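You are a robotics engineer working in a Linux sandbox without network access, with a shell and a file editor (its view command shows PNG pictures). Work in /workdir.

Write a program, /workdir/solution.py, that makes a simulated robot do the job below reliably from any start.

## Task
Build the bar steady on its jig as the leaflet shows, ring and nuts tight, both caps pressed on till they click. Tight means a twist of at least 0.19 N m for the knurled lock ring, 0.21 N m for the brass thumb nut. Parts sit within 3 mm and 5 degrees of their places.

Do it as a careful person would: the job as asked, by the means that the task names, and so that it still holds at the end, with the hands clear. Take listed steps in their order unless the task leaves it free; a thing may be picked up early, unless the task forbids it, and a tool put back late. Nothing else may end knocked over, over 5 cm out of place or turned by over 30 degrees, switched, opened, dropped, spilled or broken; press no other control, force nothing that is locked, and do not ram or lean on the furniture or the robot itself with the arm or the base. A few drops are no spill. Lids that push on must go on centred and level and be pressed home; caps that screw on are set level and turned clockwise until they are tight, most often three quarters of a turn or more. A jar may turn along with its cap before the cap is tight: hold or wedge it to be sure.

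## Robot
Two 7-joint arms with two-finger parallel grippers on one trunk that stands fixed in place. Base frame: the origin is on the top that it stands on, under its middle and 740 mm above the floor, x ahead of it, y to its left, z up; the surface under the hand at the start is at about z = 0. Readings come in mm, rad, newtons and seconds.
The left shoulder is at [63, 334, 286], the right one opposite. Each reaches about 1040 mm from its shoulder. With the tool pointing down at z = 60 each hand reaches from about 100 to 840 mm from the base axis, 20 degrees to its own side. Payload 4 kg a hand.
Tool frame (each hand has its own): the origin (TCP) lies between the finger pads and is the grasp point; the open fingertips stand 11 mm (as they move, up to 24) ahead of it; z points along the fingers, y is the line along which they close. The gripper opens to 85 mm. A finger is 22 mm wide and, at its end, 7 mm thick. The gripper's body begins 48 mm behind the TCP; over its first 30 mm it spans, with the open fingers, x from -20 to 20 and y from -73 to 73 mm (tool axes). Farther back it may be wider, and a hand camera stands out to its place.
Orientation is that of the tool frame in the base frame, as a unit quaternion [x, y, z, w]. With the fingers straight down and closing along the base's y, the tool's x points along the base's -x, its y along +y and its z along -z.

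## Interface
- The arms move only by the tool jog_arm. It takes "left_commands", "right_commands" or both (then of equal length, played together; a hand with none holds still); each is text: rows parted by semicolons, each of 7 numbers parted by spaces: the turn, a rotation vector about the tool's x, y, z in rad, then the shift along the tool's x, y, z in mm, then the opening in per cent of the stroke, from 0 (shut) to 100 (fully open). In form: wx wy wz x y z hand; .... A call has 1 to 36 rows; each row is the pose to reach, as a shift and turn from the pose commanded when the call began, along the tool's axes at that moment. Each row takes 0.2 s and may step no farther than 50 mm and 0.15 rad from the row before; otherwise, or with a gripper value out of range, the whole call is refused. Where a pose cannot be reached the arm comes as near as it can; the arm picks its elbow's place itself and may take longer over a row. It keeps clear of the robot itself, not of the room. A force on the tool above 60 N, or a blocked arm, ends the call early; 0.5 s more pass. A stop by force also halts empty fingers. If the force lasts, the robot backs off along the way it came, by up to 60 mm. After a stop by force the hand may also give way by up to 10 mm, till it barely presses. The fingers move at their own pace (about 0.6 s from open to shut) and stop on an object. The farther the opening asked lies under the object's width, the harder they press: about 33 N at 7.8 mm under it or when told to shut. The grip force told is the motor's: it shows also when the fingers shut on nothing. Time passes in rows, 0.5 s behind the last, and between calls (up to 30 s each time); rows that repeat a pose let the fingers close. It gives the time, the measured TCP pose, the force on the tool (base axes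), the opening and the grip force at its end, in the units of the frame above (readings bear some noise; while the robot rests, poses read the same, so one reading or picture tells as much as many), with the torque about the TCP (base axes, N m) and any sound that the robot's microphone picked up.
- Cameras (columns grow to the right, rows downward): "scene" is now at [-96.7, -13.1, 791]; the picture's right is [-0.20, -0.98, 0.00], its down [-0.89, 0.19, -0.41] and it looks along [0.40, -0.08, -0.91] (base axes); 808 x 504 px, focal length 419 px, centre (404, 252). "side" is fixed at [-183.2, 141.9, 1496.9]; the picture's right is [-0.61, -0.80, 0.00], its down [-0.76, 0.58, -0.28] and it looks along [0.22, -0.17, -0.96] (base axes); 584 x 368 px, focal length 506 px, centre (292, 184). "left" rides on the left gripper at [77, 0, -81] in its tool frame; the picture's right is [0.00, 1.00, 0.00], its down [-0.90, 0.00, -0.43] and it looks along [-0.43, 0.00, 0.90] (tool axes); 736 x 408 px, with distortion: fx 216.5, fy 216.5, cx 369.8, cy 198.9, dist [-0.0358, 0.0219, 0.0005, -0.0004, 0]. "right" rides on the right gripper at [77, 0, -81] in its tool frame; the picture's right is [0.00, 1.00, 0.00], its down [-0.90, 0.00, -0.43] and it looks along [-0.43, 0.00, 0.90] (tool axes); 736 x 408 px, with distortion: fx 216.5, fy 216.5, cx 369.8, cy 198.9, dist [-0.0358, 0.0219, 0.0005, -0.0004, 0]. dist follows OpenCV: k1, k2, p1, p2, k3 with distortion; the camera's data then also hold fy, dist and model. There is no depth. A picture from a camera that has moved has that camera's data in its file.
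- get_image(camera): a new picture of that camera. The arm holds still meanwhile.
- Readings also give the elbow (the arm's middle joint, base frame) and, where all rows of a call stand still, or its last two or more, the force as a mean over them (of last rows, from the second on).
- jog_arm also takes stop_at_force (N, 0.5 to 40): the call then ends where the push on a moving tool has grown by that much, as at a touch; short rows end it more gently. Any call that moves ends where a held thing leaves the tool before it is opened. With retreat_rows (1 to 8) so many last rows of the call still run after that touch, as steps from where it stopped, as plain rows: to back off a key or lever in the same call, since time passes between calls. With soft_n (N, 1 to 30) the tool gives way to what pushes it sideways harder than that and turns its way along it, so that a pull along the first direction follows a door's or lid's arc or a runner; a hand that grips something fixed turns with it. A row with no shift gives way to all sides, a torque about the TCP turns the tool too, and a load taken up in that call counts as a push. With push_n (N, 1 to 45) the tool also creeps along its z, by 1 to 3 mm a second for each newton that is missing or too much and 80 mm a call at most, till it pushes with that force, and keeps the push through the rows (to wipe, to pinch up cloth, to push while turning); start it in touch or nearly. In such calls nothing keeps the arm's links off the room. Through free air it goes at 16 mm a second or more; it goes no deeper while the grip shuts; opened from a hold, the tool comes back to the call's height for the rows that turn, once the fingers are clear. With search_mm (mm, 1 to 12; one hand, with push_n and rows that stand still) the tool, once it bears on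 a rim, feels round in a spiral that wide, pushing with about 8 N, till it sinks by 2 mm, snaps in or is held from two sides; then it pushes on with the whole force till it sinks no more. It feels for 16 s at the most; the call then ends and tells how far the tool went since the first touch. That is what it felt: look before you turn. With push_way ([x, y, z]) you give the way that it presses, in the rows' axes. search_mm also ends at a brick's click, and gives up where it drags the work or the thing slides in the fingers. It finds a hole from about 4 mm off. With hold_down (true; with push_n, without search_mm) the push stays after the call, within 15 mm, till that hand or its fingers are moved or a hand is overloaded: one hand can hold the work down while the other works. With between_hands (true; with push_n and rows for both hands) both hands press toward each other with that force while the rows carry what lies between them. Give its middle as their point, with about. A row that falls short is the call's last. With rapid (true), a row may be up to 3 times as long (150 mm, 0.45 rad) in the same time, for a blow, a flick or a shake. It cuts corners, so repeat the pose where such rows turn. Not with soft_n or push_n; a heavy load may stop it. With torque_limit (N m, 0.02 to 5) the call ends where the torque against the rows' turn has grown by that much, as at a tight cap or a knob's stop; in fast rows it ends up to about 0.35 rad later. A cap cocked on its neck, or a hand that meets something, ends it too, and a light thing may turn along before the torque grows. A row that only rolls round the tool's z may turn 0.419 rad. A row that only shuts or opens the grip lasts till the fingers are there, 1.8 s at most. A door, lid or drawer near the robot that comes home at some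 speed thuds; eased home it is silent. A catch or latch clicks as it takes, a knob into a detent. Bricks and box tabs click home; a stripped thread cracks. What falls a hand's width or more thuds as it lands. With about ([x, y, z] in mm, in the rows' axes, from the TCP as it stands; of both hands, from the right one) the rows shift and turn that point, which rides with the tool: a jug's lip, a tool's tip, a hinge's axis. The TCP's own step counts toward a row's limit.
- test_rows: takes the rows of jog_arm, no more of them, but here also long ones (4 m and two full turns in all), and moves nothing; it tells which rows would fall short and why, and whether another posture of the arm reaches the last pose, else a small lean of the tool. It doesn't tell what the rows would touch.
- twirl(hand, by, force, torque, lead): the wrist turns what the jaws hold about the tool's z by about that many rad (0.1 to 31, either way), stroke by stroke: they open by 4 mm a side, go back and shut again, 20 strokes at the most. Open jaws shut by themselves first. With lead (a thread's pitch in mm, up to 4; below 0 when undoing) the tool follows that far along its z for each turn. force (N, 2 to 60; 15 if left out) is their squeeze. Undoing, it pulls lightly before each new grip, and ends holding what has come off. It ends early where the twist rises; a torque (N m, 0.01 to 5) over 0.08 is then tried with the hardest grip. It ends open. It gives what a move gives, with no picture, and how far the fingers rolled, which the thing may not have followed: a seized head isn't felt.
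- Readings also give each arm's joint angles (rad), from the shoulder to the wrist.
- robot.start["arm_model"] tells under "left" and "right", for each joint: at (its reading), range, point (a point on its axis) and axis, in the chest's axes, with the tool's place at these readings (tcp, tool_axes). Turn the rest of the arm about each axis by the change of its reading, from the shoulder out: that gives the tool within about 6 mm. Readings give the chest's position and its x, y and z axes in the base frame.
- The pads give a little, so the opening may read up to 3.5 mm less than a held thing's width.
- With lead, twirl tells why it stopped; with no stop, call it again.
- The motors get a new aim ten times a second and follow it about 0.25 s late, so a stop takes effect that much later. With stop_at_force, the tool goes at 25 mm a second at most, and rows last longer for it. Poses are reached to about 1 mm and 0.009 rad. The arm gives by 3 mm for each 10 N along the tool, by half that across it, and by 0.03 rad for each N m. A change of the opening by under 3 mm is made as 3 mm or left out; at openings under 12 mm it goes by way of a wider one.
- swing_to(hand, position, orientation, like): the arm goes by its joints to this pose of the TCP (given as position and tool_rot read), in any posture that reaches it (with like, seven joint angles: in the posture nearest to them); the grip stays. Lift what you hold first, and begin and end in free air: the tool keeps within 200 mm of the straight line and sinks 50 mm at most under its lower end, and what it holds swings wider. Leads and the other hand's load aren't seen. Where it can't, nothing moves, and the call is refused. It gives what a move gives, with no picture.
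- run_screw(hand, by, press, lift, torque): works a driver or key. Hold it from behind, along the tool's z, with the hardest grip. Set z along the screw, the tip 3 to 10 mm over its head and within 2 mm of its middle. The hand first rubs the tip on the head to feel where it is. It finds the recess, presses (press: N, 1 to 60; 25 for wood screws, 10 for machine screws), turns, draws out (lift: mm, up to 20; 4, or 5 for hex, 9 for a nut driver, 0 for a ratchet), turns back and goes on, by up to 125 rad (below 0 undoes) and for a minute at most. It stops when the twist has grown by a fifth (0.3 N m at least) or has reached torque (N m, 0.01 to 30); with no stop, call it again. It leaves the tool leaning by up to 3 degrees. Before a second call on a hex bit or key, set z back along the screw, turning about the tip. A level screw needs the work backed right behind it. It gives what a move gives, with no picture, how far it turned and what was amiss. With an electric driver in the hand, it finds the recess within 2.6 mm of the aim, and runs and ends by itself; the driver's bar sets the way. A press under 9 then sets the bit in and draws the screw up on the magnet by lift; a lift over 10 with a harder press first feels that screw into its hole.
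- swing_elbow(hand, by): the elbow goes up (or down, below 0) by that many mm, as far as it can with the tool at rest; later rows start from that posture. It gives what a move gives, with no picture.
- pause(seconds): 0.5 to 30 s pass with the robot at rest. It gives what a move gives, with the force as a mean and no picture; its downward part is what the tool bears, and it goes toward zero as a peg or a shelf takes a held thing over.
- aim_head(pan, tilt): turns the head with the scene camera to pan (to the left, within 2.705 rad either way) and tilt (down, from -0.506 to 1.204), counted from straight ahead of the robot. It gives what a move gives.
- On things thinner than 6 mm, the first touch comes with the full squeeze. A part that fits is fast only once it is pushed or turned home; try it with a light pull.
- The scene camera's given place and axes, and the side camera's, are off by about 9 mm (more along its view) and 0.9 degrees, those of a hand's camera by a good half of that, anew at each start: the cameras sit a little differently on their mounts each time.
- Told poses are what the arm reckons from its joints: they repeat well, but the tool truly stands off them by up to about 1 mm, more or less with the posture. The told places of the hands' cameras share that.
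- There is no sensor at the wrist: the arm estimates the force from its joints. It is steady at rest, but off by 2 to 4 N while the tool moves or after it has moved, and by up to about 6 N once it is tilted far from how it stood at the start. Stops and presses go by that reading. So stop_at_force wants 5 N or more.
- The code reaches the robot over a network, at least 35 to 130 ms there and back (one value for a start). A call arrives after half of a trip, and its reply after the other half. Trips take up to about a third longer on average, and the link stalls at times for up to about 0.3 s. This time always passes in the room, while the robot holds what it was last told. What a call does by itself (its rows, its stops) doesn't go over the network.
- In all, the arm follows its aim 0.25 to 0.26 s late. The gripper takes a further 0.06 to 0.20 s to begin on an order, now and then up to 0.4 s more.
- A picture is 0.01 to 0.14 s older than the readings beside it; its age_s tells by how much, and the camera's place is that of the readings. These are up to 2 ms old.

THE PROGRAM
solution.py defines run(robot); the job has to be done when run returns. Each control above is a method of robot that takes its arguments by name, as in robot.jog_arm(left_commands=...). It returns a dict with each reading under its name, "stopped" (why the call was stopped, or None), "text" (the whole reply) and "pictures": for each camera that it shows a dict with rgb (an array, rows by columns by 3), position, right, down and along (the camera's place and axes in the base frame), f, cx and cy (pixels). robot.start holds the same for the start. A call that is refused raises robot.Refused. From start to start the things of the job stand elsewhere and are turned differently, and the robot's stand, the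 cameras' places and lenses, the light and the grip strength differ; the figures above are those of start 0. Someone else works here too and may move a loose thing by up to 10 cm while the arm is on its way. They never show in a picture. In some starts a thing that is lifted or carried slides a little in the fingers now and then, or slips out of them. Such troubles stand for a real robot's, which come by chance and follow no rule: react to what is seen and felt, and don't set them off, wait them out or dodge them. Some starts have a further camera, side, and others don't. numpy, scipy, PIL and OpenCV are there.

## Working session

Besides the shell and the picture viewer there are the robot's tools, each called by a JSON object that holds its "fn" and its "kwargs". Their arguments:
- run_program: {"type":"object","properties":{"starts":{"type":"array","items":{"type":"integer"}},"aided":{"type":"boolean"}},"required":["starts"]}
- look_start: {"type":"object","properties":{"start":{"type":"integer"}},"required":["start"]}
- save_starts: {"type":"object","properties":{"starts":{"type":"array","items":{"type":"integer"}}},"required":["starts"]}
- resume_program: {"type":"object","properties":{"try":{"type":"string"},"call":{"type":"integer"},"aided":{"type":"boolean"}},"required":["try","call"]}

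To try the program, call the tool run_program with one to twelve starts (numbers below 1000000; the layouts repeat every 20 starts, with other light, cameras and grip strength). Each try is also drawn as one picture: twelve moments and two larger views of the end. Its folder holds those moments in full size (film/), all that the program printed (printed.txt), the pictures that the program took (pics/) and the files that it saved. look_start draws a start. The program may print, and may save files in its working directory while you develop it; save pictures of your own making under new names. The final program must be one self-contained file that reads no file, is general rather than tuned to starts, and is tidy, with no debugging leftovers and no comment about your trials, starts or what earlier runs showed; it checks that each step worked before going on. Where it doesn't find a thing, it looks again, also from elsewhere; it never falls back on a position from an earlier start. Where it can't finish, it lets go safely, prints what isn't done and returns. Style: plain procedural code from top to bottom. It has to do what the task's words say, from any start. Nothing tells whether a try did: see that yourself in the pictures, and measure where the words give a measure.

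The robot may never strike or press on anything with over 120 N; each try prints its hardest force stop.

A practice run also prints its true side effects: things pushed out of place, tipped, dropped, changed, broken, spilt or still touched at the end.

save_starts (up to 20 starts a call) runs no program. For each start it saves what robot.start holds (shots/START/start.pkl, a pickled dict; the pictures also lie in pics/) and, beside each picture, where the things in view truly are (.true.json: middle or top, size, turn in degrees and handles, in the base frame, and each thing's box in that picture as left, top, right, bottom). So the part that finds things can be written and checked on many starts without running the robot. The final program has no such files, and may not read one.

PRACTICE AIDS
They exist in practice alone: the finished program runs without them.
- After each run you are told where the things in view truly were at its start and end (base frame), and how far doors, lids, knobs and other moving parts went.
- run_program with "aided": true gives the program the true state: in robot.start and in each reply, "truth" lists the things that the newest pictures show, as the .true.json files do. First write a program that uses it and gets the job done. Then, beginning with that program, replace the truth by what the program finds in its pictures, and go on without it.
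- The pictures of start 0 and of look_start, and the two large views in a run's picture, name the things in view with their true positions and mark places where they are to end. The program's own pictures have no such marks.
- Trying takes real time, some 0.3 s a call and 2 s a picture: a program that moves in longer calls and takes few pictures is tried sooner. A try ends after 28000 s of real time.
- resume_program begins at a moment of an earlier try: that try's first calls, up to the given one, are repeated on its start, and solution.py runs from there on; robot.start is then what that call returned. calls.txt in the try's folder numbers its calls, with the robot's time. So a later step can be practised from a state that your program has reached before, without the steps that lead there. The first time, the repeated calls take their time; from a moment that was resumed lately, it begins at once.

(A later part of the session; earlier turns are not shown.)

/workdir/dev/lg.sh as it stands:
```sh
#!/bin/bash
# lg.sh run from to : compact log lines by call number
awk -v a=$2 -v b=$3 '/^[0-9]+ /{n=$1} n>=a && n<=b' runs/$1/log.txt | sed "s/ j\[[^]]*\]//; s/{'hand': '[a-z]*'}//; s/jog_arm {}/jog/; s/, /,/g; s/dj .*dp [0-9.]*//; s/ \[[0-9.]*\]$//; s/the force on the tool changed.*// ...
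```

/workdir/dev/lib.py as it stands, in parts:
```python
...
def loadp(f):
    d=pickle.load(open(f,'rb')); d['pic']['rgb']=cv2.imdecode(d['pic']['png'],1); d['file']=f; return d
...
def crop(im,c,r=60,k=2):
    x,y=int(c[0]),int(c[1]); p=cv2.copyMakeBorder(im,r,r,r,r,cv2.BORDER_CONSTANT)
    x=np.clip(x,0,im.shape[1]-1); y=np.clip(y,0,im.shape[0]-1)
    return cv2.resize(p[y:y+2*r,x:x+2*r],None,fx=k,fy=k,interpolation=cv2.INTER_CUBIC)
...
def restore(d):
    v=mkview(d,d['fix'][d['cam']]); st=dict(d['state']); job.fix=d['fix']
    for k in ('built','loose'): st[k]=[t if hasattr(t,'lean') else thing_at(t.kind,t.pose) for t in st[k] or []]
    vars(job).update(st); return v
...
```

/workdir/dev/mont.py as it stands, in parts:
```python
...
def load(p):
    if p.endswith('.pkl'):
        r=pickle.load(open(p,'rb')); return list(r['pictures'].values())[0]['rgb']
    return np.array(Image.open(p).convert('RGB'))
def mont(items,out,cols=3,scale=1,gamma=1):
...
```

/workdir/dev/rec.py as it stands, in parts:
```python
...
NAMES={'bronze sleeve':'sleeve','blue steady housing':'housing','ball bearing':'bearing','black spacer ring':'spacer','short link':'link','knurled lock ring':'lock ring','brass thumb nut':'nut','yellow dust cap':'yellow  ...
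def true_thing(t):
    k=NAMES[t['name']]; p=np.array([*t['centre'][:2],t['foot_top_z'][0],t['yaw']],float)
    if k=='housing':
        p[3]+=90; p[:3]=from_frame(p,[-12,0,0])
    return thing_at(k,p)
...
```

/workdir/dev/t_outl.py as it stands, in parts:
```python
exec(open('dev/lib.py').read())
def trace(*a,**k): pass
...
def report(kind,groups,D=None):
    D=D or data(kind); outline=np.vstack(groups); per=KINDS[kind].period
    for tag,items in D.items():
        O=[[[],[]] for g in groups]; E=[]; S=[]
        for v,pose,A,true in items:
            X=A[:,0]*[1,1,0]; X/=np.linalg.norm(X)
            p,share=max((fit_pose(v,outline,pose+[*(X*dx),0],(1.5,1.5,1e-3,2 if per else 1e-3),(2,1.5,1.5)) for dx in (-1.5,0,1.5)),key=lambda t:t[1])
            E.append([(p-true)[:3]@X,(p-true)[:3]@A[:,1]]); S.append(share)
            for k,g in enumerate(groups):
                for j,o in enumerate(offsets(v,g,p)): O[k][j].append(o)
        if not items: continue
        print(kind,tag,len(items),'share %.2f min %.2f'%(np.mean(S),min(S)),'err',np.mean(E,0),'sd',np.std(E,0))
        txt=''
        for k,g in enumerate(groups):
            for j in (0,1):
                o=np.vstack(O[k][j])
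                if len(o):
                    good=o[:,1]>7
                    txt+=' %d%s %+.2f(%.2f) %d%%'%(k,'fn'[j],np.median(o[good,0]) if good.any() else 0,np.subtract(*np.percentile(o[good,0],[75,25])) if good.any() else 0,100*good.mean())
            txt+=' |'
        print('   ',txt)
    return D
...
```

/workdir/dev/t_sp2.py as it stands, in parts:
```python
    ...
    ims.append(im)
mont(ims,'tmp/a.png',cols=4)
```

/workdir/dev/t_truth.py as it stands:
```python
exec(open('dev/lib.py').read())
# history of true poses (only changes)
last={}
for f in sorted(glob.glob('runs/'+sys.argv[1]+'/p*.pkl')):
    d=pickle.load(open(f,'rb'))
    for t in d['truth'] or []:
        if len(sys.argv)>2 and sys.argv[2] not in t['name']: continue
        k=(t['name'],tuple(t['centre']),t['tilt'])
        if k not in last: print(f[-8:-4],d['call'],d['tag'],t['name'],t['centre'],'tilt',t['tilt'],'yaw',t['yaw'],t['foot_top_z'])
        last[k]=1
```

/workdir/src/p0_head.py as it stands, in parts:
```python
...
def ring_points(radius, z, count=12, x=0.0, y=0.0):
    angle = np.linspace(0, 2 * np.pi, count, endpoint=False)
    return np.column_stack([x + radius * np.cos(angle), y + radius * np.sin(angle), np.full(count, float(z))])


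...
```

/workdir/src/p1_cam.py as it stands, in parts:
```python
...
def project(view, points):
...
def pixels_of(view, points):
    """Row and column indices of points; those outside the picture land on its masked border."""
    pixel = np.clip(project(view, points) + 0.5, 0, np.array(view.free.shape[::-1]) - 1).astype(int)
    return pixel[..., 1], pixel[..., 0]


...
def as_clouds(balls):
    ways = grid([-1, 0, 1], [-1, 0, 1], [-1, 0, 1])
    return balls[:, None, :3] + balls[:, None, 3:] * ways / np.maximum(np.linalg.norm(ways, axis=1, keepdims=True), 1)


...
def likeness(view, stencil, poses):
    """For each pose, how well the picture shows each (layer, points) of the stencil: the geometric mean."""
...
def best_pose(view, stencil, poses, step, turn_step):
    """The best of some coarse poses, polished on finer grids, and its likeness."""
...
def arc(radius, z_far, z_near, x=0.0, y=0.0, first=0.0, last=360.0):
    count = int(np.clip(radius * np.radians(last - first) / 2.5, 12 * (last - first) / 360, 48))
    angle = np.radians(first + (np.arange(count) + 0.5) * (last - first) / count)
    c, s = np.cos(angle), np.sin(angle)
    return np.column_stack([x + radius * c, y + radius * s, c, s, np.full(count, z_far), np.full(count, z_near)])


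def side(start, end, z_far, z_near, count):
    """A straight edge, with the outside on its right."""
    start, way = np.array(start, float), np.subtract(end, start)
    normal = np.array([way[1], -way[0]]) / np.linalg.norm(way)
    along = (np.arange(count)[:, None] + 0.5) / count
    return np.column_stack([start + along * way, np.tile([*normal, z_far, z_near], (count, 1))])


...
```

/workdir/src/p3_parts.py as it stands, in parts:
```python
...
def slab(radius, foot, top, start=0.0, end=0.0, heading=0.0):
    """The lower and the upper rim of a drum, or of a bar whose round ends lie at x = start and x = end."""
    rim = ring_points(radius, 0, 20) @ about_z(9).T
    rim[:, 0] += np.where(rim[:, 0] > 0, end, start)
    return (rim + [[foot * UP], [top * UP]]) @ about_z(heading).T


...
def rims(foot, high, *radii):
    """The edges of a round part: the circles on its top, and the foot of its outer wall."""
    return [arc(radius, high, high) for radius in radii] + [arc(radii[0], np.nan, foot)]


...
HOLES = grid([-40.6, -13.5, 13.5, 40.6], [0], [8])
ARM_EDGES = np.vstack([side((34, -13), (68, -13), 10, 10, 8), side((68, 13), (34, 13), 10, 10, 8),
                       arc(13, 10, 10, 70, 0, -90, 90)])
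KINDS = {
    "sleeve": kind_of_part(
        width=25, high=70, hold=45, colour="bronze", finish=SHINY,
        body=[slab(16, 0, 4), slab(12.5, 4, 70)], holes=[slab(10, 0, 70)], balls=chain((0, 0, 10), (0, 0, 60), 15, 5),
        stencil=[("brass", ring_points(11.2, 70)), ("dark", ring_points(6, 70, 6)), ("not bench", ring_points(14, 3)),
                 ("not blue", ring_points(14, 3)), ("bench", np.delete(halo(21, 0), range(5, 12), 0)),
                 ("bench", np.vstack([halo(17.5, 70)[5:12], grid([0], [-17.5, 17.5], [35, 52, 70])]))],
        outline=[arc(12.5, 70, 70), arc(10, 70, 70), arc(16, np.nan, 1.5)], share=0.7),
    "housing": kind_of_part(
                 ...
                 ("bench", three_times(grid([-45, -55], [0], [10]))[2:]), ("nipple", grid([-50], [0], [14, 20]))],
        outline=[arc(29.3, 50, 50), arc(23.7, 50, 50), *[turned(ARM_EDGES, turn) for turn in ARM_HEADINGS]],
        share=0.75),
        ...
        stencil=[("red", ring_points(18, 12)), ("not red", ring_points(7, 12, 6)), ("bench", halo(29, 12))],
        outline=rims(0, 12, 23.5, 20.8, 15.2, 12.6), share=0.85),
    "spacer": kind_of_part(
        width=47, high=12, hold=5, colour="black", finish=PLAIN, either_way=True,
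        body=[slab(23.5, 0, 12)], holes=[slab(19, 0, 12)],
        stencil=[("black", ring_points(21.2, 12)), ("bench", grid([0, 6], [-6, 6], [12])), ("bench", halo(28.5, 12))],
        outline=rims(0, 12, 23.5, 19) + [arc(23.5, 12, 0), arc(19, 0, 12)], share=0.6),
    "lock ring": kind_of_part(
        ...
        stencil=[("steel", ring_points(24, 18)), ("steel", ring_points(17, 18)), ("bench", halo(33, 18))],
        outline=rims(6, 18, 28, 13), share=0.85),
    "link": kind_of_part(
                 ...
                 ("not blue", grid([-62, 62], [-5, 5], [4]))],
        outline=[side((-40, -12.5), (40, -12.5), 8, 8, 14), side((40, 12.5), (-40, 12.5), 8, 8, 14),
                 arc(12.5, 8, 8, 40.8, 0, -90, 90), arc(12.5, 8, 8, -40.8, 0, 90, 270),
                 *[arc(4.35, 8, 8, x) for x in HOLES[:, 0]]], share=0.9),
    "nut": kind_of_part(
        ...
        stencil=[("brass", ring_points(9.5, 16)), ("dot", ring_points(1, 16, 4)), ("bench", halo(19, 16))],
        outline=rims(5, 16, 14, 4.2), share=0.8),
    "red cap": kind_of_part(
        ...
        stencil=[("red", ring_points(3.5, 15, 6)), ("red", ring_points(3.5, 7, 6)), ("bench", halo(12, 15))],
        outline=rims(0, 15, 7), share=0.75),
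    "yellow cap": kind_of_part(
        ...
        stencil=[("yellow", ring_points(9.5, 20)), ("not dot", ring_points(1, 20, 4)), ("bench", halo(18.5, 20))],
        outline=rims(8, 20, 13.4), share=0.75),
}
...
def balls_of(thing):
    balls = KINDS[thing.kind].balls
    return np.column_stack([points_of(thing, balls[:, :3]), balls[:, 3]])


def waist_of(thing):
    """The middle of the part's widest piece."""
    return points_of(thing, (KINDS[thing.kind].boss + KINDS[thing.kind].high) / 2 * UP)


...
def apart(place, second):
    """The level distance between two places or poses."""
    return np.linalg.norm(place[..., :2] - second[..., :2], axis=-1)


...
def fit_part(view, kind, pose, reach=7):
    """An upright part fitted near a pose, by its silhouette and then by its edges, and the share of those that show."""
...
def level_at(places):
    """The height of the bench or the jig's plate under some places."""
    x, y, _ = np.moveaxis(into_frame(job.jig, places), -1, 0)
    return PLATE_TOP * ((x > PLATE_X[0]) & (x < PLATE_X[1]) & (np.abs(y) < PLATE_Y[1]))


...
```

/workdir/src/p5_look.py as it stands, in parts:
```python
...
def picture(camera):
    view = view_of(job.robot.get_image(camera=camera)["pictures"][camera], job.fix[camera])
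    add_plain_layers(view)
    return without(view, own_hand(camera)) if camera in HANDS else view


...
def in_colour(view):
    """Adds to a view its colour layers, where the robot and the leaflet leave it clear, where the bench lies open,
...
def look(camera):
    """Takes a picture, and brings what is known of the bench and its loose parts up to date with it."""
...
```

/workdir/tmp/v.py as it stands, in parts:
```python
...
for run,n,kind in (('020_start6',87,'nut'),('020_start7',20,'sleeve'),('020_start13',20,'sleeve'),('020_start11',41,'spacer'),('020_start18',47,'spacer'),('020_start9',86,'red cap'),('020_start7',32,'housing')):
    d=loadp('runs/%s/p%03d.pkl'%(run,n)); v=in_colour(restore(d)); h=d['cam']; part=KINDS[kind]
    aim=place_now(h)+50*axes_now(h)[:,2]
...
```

```bash
cd /workdir; python3 - <<'E'
s=open('src/p3_parts.py').read()
rep=[("outline=[arc(12.5, 70, 70), arc(10, 70, 70), arc(16, np.nan, 1.5)], share=0.7)","outline=[arc(12.3, 69.4, 69.4), arc(9.9, 69.4, 69.4), arc(15.9, np.nan, 1.5)], share=0.75)"),
("""ARM_EDGES = np.vstack([side((34, -13), (68, -13), 10, 10, 8), side((68, 13), (34, 13), 10, 10, 8),
                       arc(13, 10, 10, 70, 0, -90, 90)])""","""ARM_EDGES = np.vstack([side((34, -13.3), (68, -13.3), 9.5, 9.5, 8), side((68, 13.3), (34, 13.3), 9.5, 9.5, 8),
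                       arc(13.3, 9.5, 9.5, 70, 0, -90, 90)])"""),
("arc(29.3, 50, 50), arc(23.7, 50, 50), *[","arc(29.1, 49.4, 49.4), arc(23.6, 49.4, 49.4), *["),
("rims(0, 12, 23.5, 20.8, 15.2, 12.6)","rims(0, 11.2, 23.3, 20.7, 15.2, 12.5)"),
("outline=rims(0, 12, 23.5, 19) + [arc(23.5, 12, 0), arc(19, 0, 12)], share=0.6)","outline=[arc(22.8, 11.8, 0), arc(18.2, 0, 11.8), arc(22.8, np.nan, 11.8), arc(18.2, 11.8, np.nan)], share=0.78)"),
("body=[slab(23.5, 0, 12)], holes=[slab(19, 0, 12)]","body=[slab(23.2, 0, 12)], holes=[slab(18.2, 0, 12)]"),
('("black", ring_points(21.2, 12))','("black", ring_points(20.8, 12))'),
("rims(6, 18, 28, 13)","rims(6, 18, 27.9, 13.4)"),
("""[side((-40, -12.5), (40, -12.5), 8, 8, 14), side((40, 12.5), (-40, 12.5), 8, 8, 14),
                 arc(12.5, 8, 8, 40.8, 0, -90, 90), arc(12.5, 8, 8, -40.8, 0, 90, 270),
                 *[arc(4.35, 8, 8, x) for x in HOLES[:, 0]]]""","""[side((-40, -12.8), (40, -12.8), 7.6, 7.6, 14), side((40, 12.8), (-40, 12.8), 7.6, 7.6, 14),
                 arc(12.6, 7.6, 7.6, 40.8, 0, -90, 90), arc(12.6, 7.6, 7.6, -40.8, 0, 90, 270),
                 *[arc(4.3, 7.6, 7.6, x) for x in HOLES[:, 0]]]"""),
("rims(5, 16, 14, 4.2)","rims(5, 15.9, 13.8, 4.1)"),
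("outline=rims(0, 15, 7), share=0.75","outline=rims(0, 14, 6.8), share=0.8"),
("outline=rims(8, 20, 13.4), share=0.75","outline=rims(8, 18.9, 13.3), share=0.78")]
for a,b in rep:
    assert a in s,a; s=s.replace(a,b)
open('src/p3_parts.py','w').write(s)
E
dev/lg.sh 022_start12 166 178 170;  dev/lg.sh 022_start12 254 266 170; python3 dev/t_near.py runs/022_start{0,4,6,11,12,13}
```

```text
166 swing_to  l t290.7 [216.6,-91.1,114.4] F[1.1,-1.3,-0.6] M[0.16,0.05,-0.09] w85.2 g0 
167 swing_to  l t293.8 [315.3,-115.4,118.4] F[0.2,-0.6,-1.9] M[0.12,-0.07,-0.01] w85.2 g0 
168 swing_to  l t295.6 [287.6,-129.0,98.0] F[-0.4,-0.1,-1.6] M[-0.04,0.02,-0.09] w85.2 g0 
169 get_image {'camera': 'left'} p043 examine spacer 
## examine spacer near=[ 295.28 -124.37   20.  ] pose=[ 308.83 -102.48   58.63  -71.62] lean=32.34 merit=0.5
>> pick_up  spacer left h-72 t0 c2.9 s
>> come_close  spacer left h-72 t0 c2.9 s
170 swing_to  l t299.5 [310.1,-106.2,169.0] F[0.5,-1.8,-0.1] M[0.16,0.11,-0.13] w85.2 g0 
171 jog l t300.5 [309.9,-106.1,168.6] F[0.1,-1.2,-0.6] M[0.09,0.05,-0.14] w69.1 g0
172 test_rows {} every row is in reach
173 jog l t301.4 [309.8,-105.0,153.0] F[0.3,-0.8,0.5] M[-0.1,0.06,0.0] w69.1 g0
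174 jog_arm {'stop_at_force': 7} l t304.8 [309.6,-105.4,84.2] F[0.6,-1.0,0.4] M[-0.04,0.13,-0.08] w69.1 g0
175 jog_arm {'stop_at_force': 7} l t305.8 [310.3,-105.7,77.7] F[0.1,-1.6,0.3] M[0.03,0.07,-0.05] w69.1 g0
176 jog l t307.4 [311.2,-105.1,77.5] F[2.4,0.1,0.4] M[0.13,0.09,-0.21] w57.7 g24
177 jog l t308.8 [310.2,-105.2,77.6] F[0.4,-1.6,0.1] M[0.15,0.06,-0.12] w68.5 g0
178 jog l t310.0 [309.7,-105.6,168.7] F[0.1,-0.4,-0.9] M[-0.17,-0.03,0.03] w68.5 g0
!! pick_up: the fingers did not close on the middle of the spacer
!! do_step: the fingers did not close on the middle of the spacer
>> do_step spacer 
>> has_got_on spacer 
>> look_round spacer  
254 swing_to  l t484.4 [589.3,347.2,336.5] F[-0.1,0.4,0.0] M[-0.2,0.05,0.06] w68.5 g0 
255 swing_to  l t487.8 [310.5,-104.4,168.3] F[0.8,-1.7,0.3] M[0.1,0.18,-0.28] w68.5 g0 
256 jog l t488.7 [310.9,-104.3,168.6] F[0.8,-1.7,0.3] M[0.11,0.17,-0.27] w68.5 g0
257 test_rows {} every row is in reach
258 jog l t489.6 [310.6,-103.6,152.7] F[0.7,-2.2,0.6] M[0.16,0.11,-0.13] w68.5 g0
259 jog_arm {'stop_at_force': 7} l t493.0 [311.2,-104.1,84.1] F[0.5,-0.8,-0.4] M[-0.09,0.06,-0.13] w68.5 g0
260 jog_arm {'stop_at_force': 7} l t494.1 [311.2,-104.2,78.7] F[1.2,-0.5,0.9] M[-0.11,0.18,-0.07] w68.5 g0
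261 jog l t496.0 [311.5,-105.6,83.6] F[0.4,-0.1,1.8] M[-0.09,-0.02,-0.18] w46.8 g23 {'stopped': 'stopped in row 1 (left hand): the held thing left the tool; the commanded
262 jog l t497.0 [310.8,-103.5,145.1] F[0.0,0.2,-1.1] M[-0.18,-0.01,-0.11] w0.0 g17 {'stopped': 'stopped in row 2 (left hand): the held thing left the tool; the commanded
!! pick_up: the spacer slipped out of the fingers
!! do_step: the spacer slipped out of the fingers
263 jog l t498.4 [311.0,-103.2,145.0] F[0.4,0.1,-1.7] M[-0.21,0.08,-0.12] w46.8 g0
264 jog l t499.2 [311.2,-104.7,168.6] F[1.2,0.0,-0.1] M[-0.26,0.25,-0.05] w46.8 g0
>> do_step spacer 
>> has_got_on spacer 
>> look_round spacer  
265 swing_to  l t504.8 [321.9,-99.0,148.7] F[1.5,-1.0,0.9] M[-0.17,0.27,-0.13] w46.8 g0 
266 get_image {'camera': 'left'} p060 look_round spacer 
>> examine spacer  
sleeve     n 7 mean [ 0.2 0. -0.  0. ] sd [0.3 0.4 0. 0. ] max [0.9 0.7 0. 0. ]
housing    n 6 mean [0.1 0.1 0. 0.2] sd [1. 1. 0. 0.4] max [1.5 1.3 0. 0.8]
bearing    n19 mean [ 0.3 0.2 -0.  0. ] sd [0.6 0.3 0. 0. ] max [1.4 0.8 0. 0. ]
spacer     n 6 mean [-0.1 0.1 0.  0. ] sd [0.6 0.6 0. 0. ] max [1.3 1. 0. 0. ]
lock ring  n 8 mean [-0.3 0.1 -0.  0. ] sd [0.6 0.3 0. 0. ] max [1.3 0.6 0. 0. ]
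link       n26 mean [-0.1 -0.  0.  0.1] sd [0.4 0.5 0. 0.3] max [1. 1.2 0. 0.7]
nut        n17 mean [-0.1 0.1 -0.  0. ] sd [0.5 0.5 0. 0. ] max [1.4 1.2 0. 0. ]
red cap    n 6 mean [ 0.2 -0.4 -0.  0. ] sd [0.4 0.5 0. 0. ] max [1.1 1.1 0. 0. ]
yellow cap n 5 mean [ 0.1 -0.3 -0.  0. ] sd [0.3 0.3 0. 0. ] max [0.8 0.8 0. 0. ]

sleeve     n 7 mean [0.5 0. 0. 0. ] sd [0.2 0. 0. 0. ] max [0.9 0. 0. 0. ]
housing    n 6 mean [0.2 0. 0. 0. ] sd [0.9 0. 0. 0. ] max [1.4 0. 0. 0. ]
bearing    n13 mean [0. 0. 0. 0.] sd [0.4 0. 0. 0. ] max [0.7 0. 0. 0. ]
spacer     n 6 mean [-0.3 -0.  0.  0. ] sd [0.4 0. 0. 0. ] max [0.8 0. 0. 0. ]
lock ring  n 5 mean [-0.4 0.  0.  0. ] sd [0.5 0. 0. 0. ] max [1.1 0. 0. 0. ]
link       n19 mean [-0. 0. 0. 0.] sd [0.5 0. 0. 0. ] max [1. 0. 0. 0.]
nut        n16 mean [-0.2 -0.  0.  0. ] sd [0.5 0. 0. 0. ] max [1.5 0. 0. 0. ]
red cap    n 5 mean [0.6 0. 0. 0. ] sd [0.3 0. 0. 0. ] max [1.1 0. 0. 0. ]
yellow cap n 5 mean [0.3 0. 0. 0. ] sd [0.3 0. 0. 0. ] max [0.6 0. 0. 0. ]

miss ['22_start4p062nut 0.95', '22_start6p064nut 0.98', '2_start11p034spacer 0.81'] false [] 103 29.76963520050049
```

```bash
cd /workdir; ls dev; ls runs/022_start12 | head -8; sed -n 150,156p runs/022_start12/calls.txt | cut -c1-200; cat dev/m_tight.py 2>/dev/null | head -40
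```

```text
base.py
build.sh
c3.py
cal1.py
e10.py
e11.py
e12.py
e13.py
e14.py
e15.py
e2.py
e3.py
e4.py
e5.py
e6.py
e7.py
e8.py
e9.py
lg.sh
lib.py
m_data.py
m_full.py
m_twist.py
mont.py
rec.py
short.py
show.py
solid.py
t_det.py
t_hand.py
t_hand2.py
t_jig.py
t_near.py
t_obl.py
t_outl.py
t_outl2.py
t_plan.py
t_solid.py
t_sp.py
t_sp2.py
t_truth.py
t_turns.py
t_twist.py
top.py
vis.py
calls.txt
film
film.png
log.txt
p000.pkl
p001.pkl
p002.pkl
p003.pkl
150 254.7 s jog_arm
151 256.5 s jog_arm
152 257.7 s jog_arm
153 258.9 s jog_arm
154 259.9 s jog_arm
155 260.7 s jog_arm
156 267.1 s swing_to
```

```bash
cd /workdir; grep -n '^>>\|^!!\|^## [^t]' runs/022_start13/log.txt | cut -c1-170 | sed -n 1,30p; grep -n '^>>\|^!!\|^## [^t]' runs/022_start18/log.txt | cut -c1-170 | awk '/do_step yellow/{f=1} f' | head -90; python3 dev/t_truth.py 022_start18 yellow
```

```text
2:>> calibrate  
28:>> do_step sleeve 
29:>> look_for sleeve 
30:>> look_from_above sleeve   
95:!! look_for: no sleeve is to be seen
96:!! do_step: no sleeve is to be seen
97:>> do_step sleeve 
98:>> look_for sleeve 
99:>> look_from_above sleeve   
105:>> examine sleeve  
114:## examine sleeve near=[ 92.19 -83.12   8.  ] pose=[ 113.82 -103.83   15.79  127.03] lean=88.17 merit=0.19
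115:>> examine sleeve  
125:## examine sleeve near=[  46.45 -119.52    8.  ] pose=[  69.42 -149.45   15.99  138.78] lean=92.95 merit=0.15
131:>> examine sleeve  
138:## examine sleeve near=[391.51 515.42   8.  ] pose=[ 378.93  503.05    0.   -116.79] lean=0.0 merit=0.4
139:>> pick_up  sleeve left h-87 t0 c0.0 s
140:>> come_close  sleeve left h-87 t0 c0.0 s
149:>> set_down  
159:>> pick_up  sleeve left h120 t0 c3.9 s
160:>> come_close  sleeve left h120 t0 c3.9 s
170:## grip sleeve shift=0.24 share=0.79
172:>> put_on sleeve  left h210 t0 c0.0 s
178:>> measure left 
180:## measure sleeve slide=3.01 share=0.76 jig=[-0.35 -0.71  0.11  0.18]
187:>> check sleeve left 
189:## check sleeve miss=[ 0.15  0.42 -1.53 -0.  ] share=0.77
190:>> do_step housing 
191:>> pick_up  housing left h296 t0 c0.2 s
192:>> come_close  housing left h296 t0 c0.2 s
202:## grip housing shift=0.08 share=0.59
1163:>> do_step yellow cap 
1164:>> pick_up  yellow cap left h160 t15 c2.0 s
1165:>> come_close  yellow cap left h160 t15 c2.0 s
1179:>> set_down  
1181:!! set_down: the left arm was stopped on its way: stopped (left hand): the held thing left the tool; the commanded pose is now the measured one
1182:!! do_step: the left arm was stopped on its way: stopped (left hand): the held thing left the tool; the commanded pose is now the measured one
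1184:>> do_step yellow cap 
1185:>> has_got_on yellow cap 
1186:>> look_round yellow cap  
1189:>> pick_up  yellow cap left h326 t0 c0.0 s
1190:>> come_close  yellow cap left h326 t0 c0.0 s
1196:>> is_upside_down  yellow cap left h326 t0 c8.0 s
1207:!! pick_up: the fingers did not close on the middle of the yellow cap
1208:!! do_step: the fingers did not close on the middle of the yellow cap
1209:>> do_step yellow cap 
1210:>> pick_up  yellow cap left h-3 t0 c0.1 s
1211:>> come_close  yellow cap left h-3 t0 c0.1 s
1214:!! come_close: the yellow cap is not where it was seen
1215:!! pick_up: the yellow cap is not where it was seen
1216:!! do_step: the yellow cap is not where it was seen
1217:>> do_step yellow cap 
1218:>> has_got_on yellow cap 
1219:>> look_round yellow cap  
1222:>> pick_up  yellow cap left h285 t0 c0.2 s
1223:>> come_close  yellow cap left h285 t0 c0.2 s
1226:!! come_close: the yellow cap is not where it was seen
1227:!! pick_up: the yellow cap is not where it was seen
1228:!! do_step: the yellow cap is not where it was seen
1229:>> do_step yellow cap 
1230:>> has_got_on yellow cap 
1231:>> look_round yellow cap  
1234:>> pick_up  yellow cap left h31 t0 c0.2 s
1235:>> come_close  yellow cap left h31 t0 c0.2 s
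1241:>> is_upside_down  yellow cap left h31 t0 c8.0 s
1246:!! pick_up: the yellow cap lies upside down
1247:!! do_step: the yellow cap lies upside down
1249:>> do_step yellow cap 
1250:>> pick_up  yellow cap right h346 t-30 c4.0 s
1251:>> come_close  yellow cap right h346 t-30 c4.0 s
1265:>> set_down  
1268:!! set_down: the right arm was stopped on its way: stopped (right hand): the held thing left the tool; the commanded pose is now the measured one
1269:!! do_step: the right arm was stopped on its way: stopped (right hand): the held thing left the tool; the commanded pose is now the measured one
1271:>> do_step yellow cap 
1272:>> has_got_on yellow cap 
1273:>> look_round yellow cap  
1276:>> examine yellow cap  
1288:## examine yellow cap near=[ 245.74 -226.64    8.  ] pose=[ 239.16 -218.65   14.18  -35.97] lean=92.74 merit=0.74
1289:>> pick_up  yellow cap left h-36 t0 c0.5 s
1290:>> come_close  yellow cap left h-36 t0 c0.5 s
1299:>> set_down  
1306:>> examine yellow cap   
1313:## examine yellow cap near=[ 337.55 -136.64   13.3 ] pose=[ 328.84 -126.29   13.5   -30.63] lean=90.75 merit=0.71
1314:>> pick_up  yellow cap right h-31 t-30 c5.6 s
1315:>> come_close  yellow cap right h-31 t-30 c5.6 s
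1329:>> set_down  
1337:>> pick_up  yellow cap right h600 t0 c0.1 s
1338:>> come_close  yellow cap right h600 t0 c0.1 s
1344:>> is_upside_down  yellow cap right h600 t0 c8.0 s
1353:## grip yellow cap shift=0.38 share=0.64
1355:>> put_on yellow cap  right h315 t0 c2.4 s
1359:>> measure right 
1361:## measure yellow cap slide=0.12 share=0.77 jig=[-0.19  0.35  0.56 -0.32]
1370:>> check yellow cap right 
1372:## check yellow cap miss=[ 0.34 -0.61 -0.79 -0.  ] share=0.85
p000 0 start yellow dust cap [83.0, -84.0, 10.0] tilt 0 yaw -53.0 [0.0, 20.0]
p088 988 look_round yellow cap  yellow dust cap [107.0, -126.0, 10.0] tilt 180 yaw -92.0 [0.0, 20.0]
p090 1002 pick_up  yellow cap yellow dust cap [108.0, -129.0, 10.0] tilt 180 yaw -79.0 [0.0, 20.0]
p096 1037 look_round yellow cap  yellow dust cap [247.0, -224.0, 14.0] tilt 90 yaw -127.0 [-3.0, 30.0]
p100 1064 examine yellow cap   yellow dust cap [337.0, -131.0, 14.0] tilt 90 yaw -120.0 [-5.0, 32.0]
p103 1090 come_close  yellow cap yellow dust cap [411.0, -300.0, 10.0] tilt 0 yaw 138.0 [0.0, 20.0]
p104 1100 pick_up  yellow cap yellow dust cap [410.0, -300.0, 10.0] tilt 0 yaw 138.0 [0.0, 20.0]
p105 1105 measure right yellow dust cap [212.0, 195.0, 109.0] tilt 1 yaw -147.0 [99.0, 120.0]
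p106 1112 check yellow cap right yellow dust cap [212.0, 195.0, 84.0] tilt 0 yaw -147.0 [74.0, 94.0]
```

```bash
cd /workdir; cat > dev/t_miss.py <<'E'
exec(open('dev/lib.py').read())
def trace(*a,**k): pass
run,kind,n0,n1=sys.argv[1],sys.argv[2],int(sys.argv[3]),int(sys.argv[4]); ims=[]
for n in range(n0,n1+1):
    d=loadp('runs/%s/p%03d.pkl'%(run,n))
    if d['jig'] is None: continue
    v=in_colour(restore(d))
    for t in d['truth'] or []:
        if NAMES.get(t['name'])!=kind: continue
        T=true_thing(t); c=project(v,np.array(t['centre'],float)); px=pixels_of(v,np.array(t['centre'],float))
        if not v.free[px]: continue
        part=KINDS[kind]; pose=T.pose.copy()
        if not part.period: pose[3]=np.degrees(np.arctan2(*(v.place-pose[:3])[1::-1]))
        p,s=best_pose(v,part.stencil,pose[None],3,0); each=[likeness(v,[st],p[None])[0] for st in part.stencil]
        f,share=fit_part(v,kind,p)
        print(n,d['cam'],d['tag'],'dist %.0f range %.0f'%(np.linalg.norm(T.pose[:3]-v.place),v.range),'open',v.open[px],'score %.2f'%s,np.array(each),'share %.2f'%share,'err',(f-T.pose)[:2])
        im=crop(d['pic']['rgb'],c,40,4); cv2.putText(im,str(n),(2,12),0,0.5,(255,255,0)); ims.append(im)
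mont(ims,'tmp/a.png',cols=5)
E
python3 dev/t_miss.py 022_start13 sleeve 5 50; dev/lg.sh 022_start18 988 1003 150
```

```text
8 left calibrate  dist 532 range 290 open True score 0.00 [0.   0.   0.61 1.   1.   0.26] share 0.70 err [2.82 8.4 ]
10 right calibrate  dist 586 range 411 open True score 0.65 [0.47 0.42 0.52 1.   1.   0.76] share 0.73 err [ 6.76 16.99]
14 right calibrate  dist 473 range 467 open True score 0.00 [0.27 0.   0.43 1.   1.   0.51] share 1.00 err [-2.48  8.54]
15 scene calibrate  dist 1039 range 859 open True score 0.68 [0.42 0.76 0.43 1.   1.   0.75] share 0.72 err [ 5.19 11.26]
17 scene look_from_above sleeve   dist 1037 range 861 open True score 0.87 [0.52 0.94 0.92 1.   0.99 1.  ] share 0.72 err [0.87 0.65]
18 scene look_from_above sleeve   dist 1047 range 861 open True score 0.86 [0.47 1.   0.85 1.   0.98 1.  ] share 0.69 err [0.83 2.08]
19 left look_for sleeve dist 453 range 505 open True score 0.91 [0.64 1.   0.87 1.   1.   1.  ] share 0.68 err [ 0.22 -2.02]
21 left look_for sleeve dist 561 range 505 open True score 0.89 [0.59 1.   0.87 1.   0.99 1.  ] share 0.57 err [-1.81  2.29]
23 left look_for sleeve dist 328 range 505 open True score 0.84 [0.42 1.   0.86 1.   0.98 1.  ] share 0.49 err [-1.2  -3.16]
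25 left look_for sleeve dist 368 range 506 open True score 0.84 [0.48 0.87 0.88 1.   0.95 1.  ] share 0.57 err [0.49 1.36]
35 left look_for sleeve dist 511 range 504 open True score 0.00 [0.   0.   0.92 1.   0.95 0.51] share 1.00 err [-4.4   2.65]
44 scene look_from_above sleeve   dist 1037 range 861 open True score 0.88 [0.53 0.99 0.87 1.   1.   1.  ] share 0.74 err [-2.82 -2.3 ]
45 left examine sleeve  dist 173 range 260 open True score 0.96 [0.88 1.   0.9  1.   0.98 0.99] share 0.80 err [-0.64 -0.6 ]
46 left examine sleeve  dist 185 range 260 open True score 0.82 [0.37 1.   0.84 1.   0.99 1.  ] share 0.51 err [-1.37 -1.28]
47 left examine sleeve  dist 174 range 261 open True score 0.90 [0.8  1.   0.69 1.   0.98 1.  ] share 0.79 err [-0.12 -1.56]
48 left come_close  sleeve dist 258 range 390 open True score 0.99 [0.97 1.   1.   1.   0.96 1.  ] share 0.78 err [-0.66  0.64]
49 left pick_up  sleeve dist 176 range 260 open True score 0.84 [0.92 1.   1.   1.   0.98 0.38] share 0.85 err [-0.85  0.63]
50 left measure left dist 179 range 330 open False score 0.79 [0.83 1.   1.   1.   0.75 0.38] share 0.72 err [-0.9  -0.99]
988 get_image {'camera': 'left'} p088 look_round yellow cap 
>> pick_up  yellow cap left h326 t0 c0.0 s
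>> come_close  yellow cap left h326 t0 c0.0 s
989 swing_to  l t1672.2 [112.5,-125.8,123.6] F[1.1,-1.1,-2.2] M[0.03,0.14,0.03] w26.7 g0 
990 get_image {'camera': 'left'} p089 come_close  yellow cap
991 jog l t1673.5 [112.7,-125.7,123.6] F[1.2,-1.1,-2.1] M[0.04,0.12,0.04] w48.8 g0
992 test_rows {} every row is in reach
993 jog l t1674.3 [110.1,-128.7,108.7] F[0.2,-0.6,0.1] M[0.04,-0.03,0.07] w48.8 g0
>> is_upside_down  yellow cap left h326 t0 c8.0 s
994 jog_arm {'stop_at_force': 7} l t1677.7 [109.8,-128.8,40.9] F[-0.3,-1.0,1.4] M[0.1,-0.07,-0.03] w48.8 g0
995 jog l t1679.3 [110.2,-129.8,43.8] F[-0.2,-2.1,4.6] M[0.21,-0.18,-0.03] w0.0 g27
996 jog l t1680.9 [110.0,-129.3,43.4] F[-2.0,-0.8,-0.1] M[0.11,-0.4,0.07] w48.8 g0
## top yellow cap width=0.0
997 jog_arm {'stop_at_force': 7} l t1681.7 [110.1,-128.0,37.4] F[-0.7,-1.2,-0.8] M[0.15,-0.2,0.06] w48.8 g0
998 jog_arm {'stop_at_force': 7} l t1682.4 [109.6,-128.2,34.0] F[-0.1,0.0,-0.4] M[0.02,-0.06,0.07] w48.8 g0
999 jog l t1683.6 [109.9,-129.8,36.5] F[-1.2,-0.4,2.6] M[0.01,-0.2,0.02] w19.1 g37
1000 jog l t1685.1 [109.9,-129.6,36.5] F[-0.9,-0.5,-2.2] M[0.11,-0.19,0.02] w48.8 g0
1001 jog l t1686.3 [109.8,-127.6,121.0] F[-0.9,-0.7,-1.2] M[0.1,-0.15,-0.04] w48.8 g0
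1002 get_image {'camera': 'left'} p090 pick_up  yellow cap
!! pick_up: the fingers did not close on the middle of the yellow cap
!! do_step: the fingers did not close on the middle of the yellow cap
>> do_step yellow cap 
>> pick_up  yellow cap left h-3 t0 c0.1 s
>> come_close  yellow cap left h-3 t0 c0.1 s
1003 swing_to  l t1689.0 [110.7,-130.6,123.4] F[-1.4,-0.5,-1.6] M[0.19,-0.09,-0.06] w48.8 g0 
```

View /workdir/tmp/a.png

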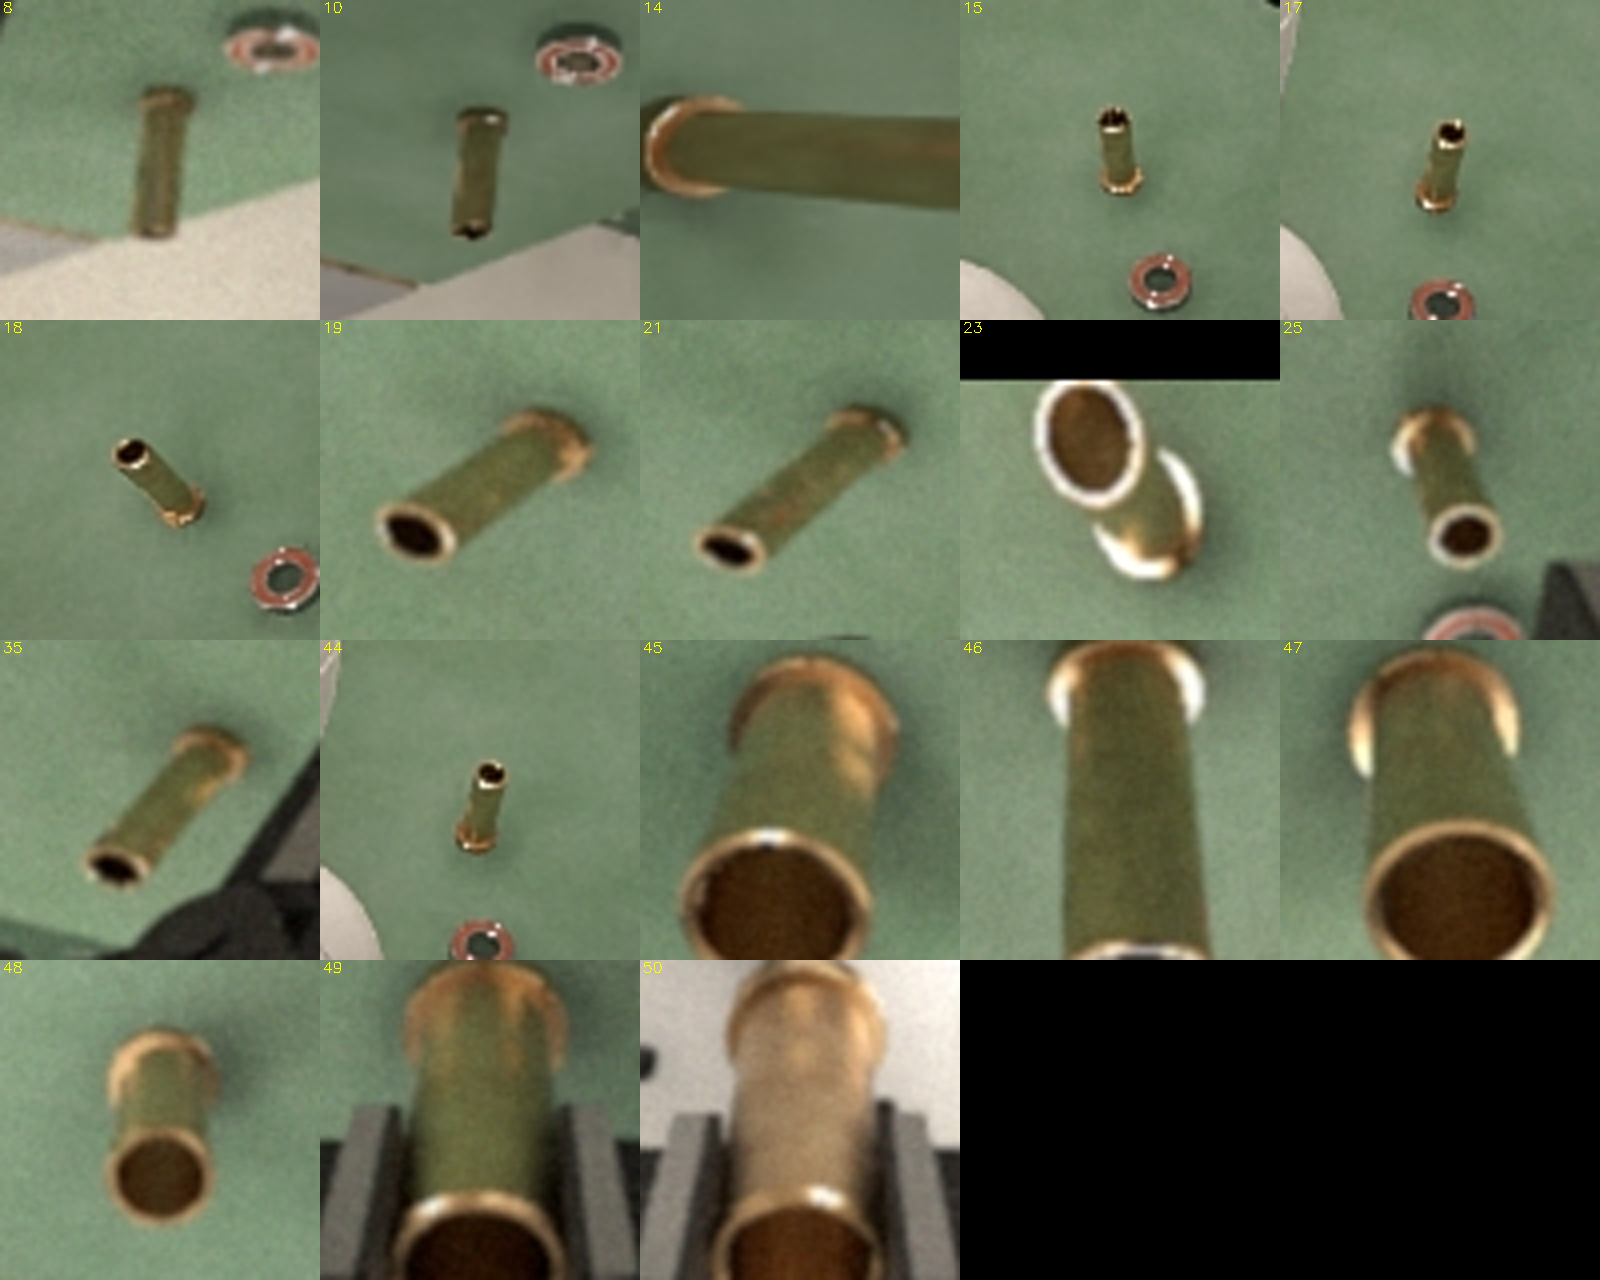

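```bash
cd /workdir; cat > dev/t_rate.py <<'E'
exec(open('dev/lib.py').read())
import collections
def trace(*a,**k): pass
only=os.environ.get('KIND'); 
if only: ALL=dict(KINDS)
S=collections.defaultdict(lambda:[0,0]); miss=[]; false=[]; ims=[]; fims=[]; T0=time.time(); n=0
for run in sys.argv[1:]:
    for f in sorted(glob.glob(run+'/p*.pkl')):
        d=pickle.load(open(f,'rb'))
        if not d['tag'].startswith(('look_','come_close')) or not d['truth']: continue
        TT=[t for t in d['truth'] if t['name'] in NAMES]
        if only and not any(NAMES[t['name']]==only and t['foot_top_z'][0]<1 for t in TT): continue
        d=loadp(f); v=restore(d); n+=1
        picture=lambda c:v
        try: v=look(d['cam'])
        except Exception as e: print(f,e); raise
        for t in TT:
            T=true_thing(t)
            if t['tilt']>3 or not(abs(T.pose[2])<1.5 or T.kind=='link' and abs(T.pose[2]-15)<1.5) or level_at(T.pose[:3]): continue
            dist=np.linalg.norm(T.pose[:3]-v.place)
            if not v.open[pixels_of(v,as_clouds(balls_of(T)).reshape(-1,3))].all() or dist>v.range: continue
            ok=any(x.kind==T.kind and apart(x.pose,T.pose)<12 for x in v.found)
            key=(T.kind,'scene' if d['cam']=='scene' else 'near' if dist<260 else 'far'); S[key][0]+=ok; S[key][1]+=1
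            if not ok and (not only or only==T.kind):
                miss.append(f[5:-4]+T.kind); im=crop(d['pic']['rgb'],project(v,np.array(t['centre'],float)),40,2); cv2.putText(im,f[6:-4].replace('_start','s'),(2,12),0,0.4,(255,255,0)); ims.append(im)
        for x in v.found:
            if not any(NAMES[t['name']]==x.kind and apart(true_thing(t).pose,x.pose)<15 for t in TT):
                false.append(f[5:-4]+x.kind+' %.2f'%x.doubt); im=crop(d['pic']['rgb'],project(v,waist_of(x)),40,2); cv2.putText(im,x.kind+' %.2f'%x.doubt,(2,12),0,0.4,(255,0,0)); cv2.putText(im,f[6:-4].replace('_start','s'),(2,152),0,0.4,(255,255,0)); fims.append(im)
for k in KINDS: print('%-10s'%k,'  '.join('%s %d/%d'%(c,*S[k,c]) for c in('scene','far','near')))
print(n,'pictures',time.time()-T0,'false',len(false),'miss',len(miss))
if ims+fims: mont((fims[:30]+ims)[:80],os.environ.get('OUT','tmp/a.png'),cols=10)
E
(OUT=tmp/b.png python3 dev/t_rate.py runs/022_start{0,4,6,10,11} runs/020_start{5,7,8} > tmp/r1.txt 2>&1 &); python3 dev/t_rate.py runs/022_start{12,13,18} runs/020_start{9,14}; sleep 15; cat tmp/r1.txt
```

```text
sleeve     scene 7/7  far 2/3  near 7/7
housing    scene 5/5  far 8/8  near 6/6
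bearing    scene 19/19  far 8/11  near 14/14
spacer     scene 10/10  far 6/6  near 11/11
lock ring  scene 7/7  far 8/8  near 7/7
link       scene 38/38  far 23/23  near 21/21
nut        scene 29/31  far 56/59  near 25/25
red cap    scene 15/15  far 21/21  near 11/11
yellow cap scene 14/17  far 19/20  near 11/11
163 pictures 186.4547836780548 false 3 miss 13
sleeve     scene 12/12  far 6/6  near 5/5
housing    scene 5/5  far 9/9  near 5/5
bearing    scene 45/45  far 34/38  near 26/26
spacer     scene 20/20  far 16/18  near 11/12
lock ring  scene 6/6  far 11/11  near 11/11
link       scene 9/10  far 40/40  near 48/48
nut        scene 29/29  far 45/52  near 58/63
red cap    scene 21/21  far 21/21  near 24/24
yellow cap scene 2/2  far 25/25  near 20/20
248 pictures 196.35183954238892 false 1 miss 20
```

```bash
cd /workdir; python3 -c "
import cv2,numpy as np
a,b=cv2.imread('tmp/a.png'),cv2.imread('tmp/b.png'); cv2.imwrite('tmp/a.png',np.vstack([a,b]))"
```

```text
(no output)
```

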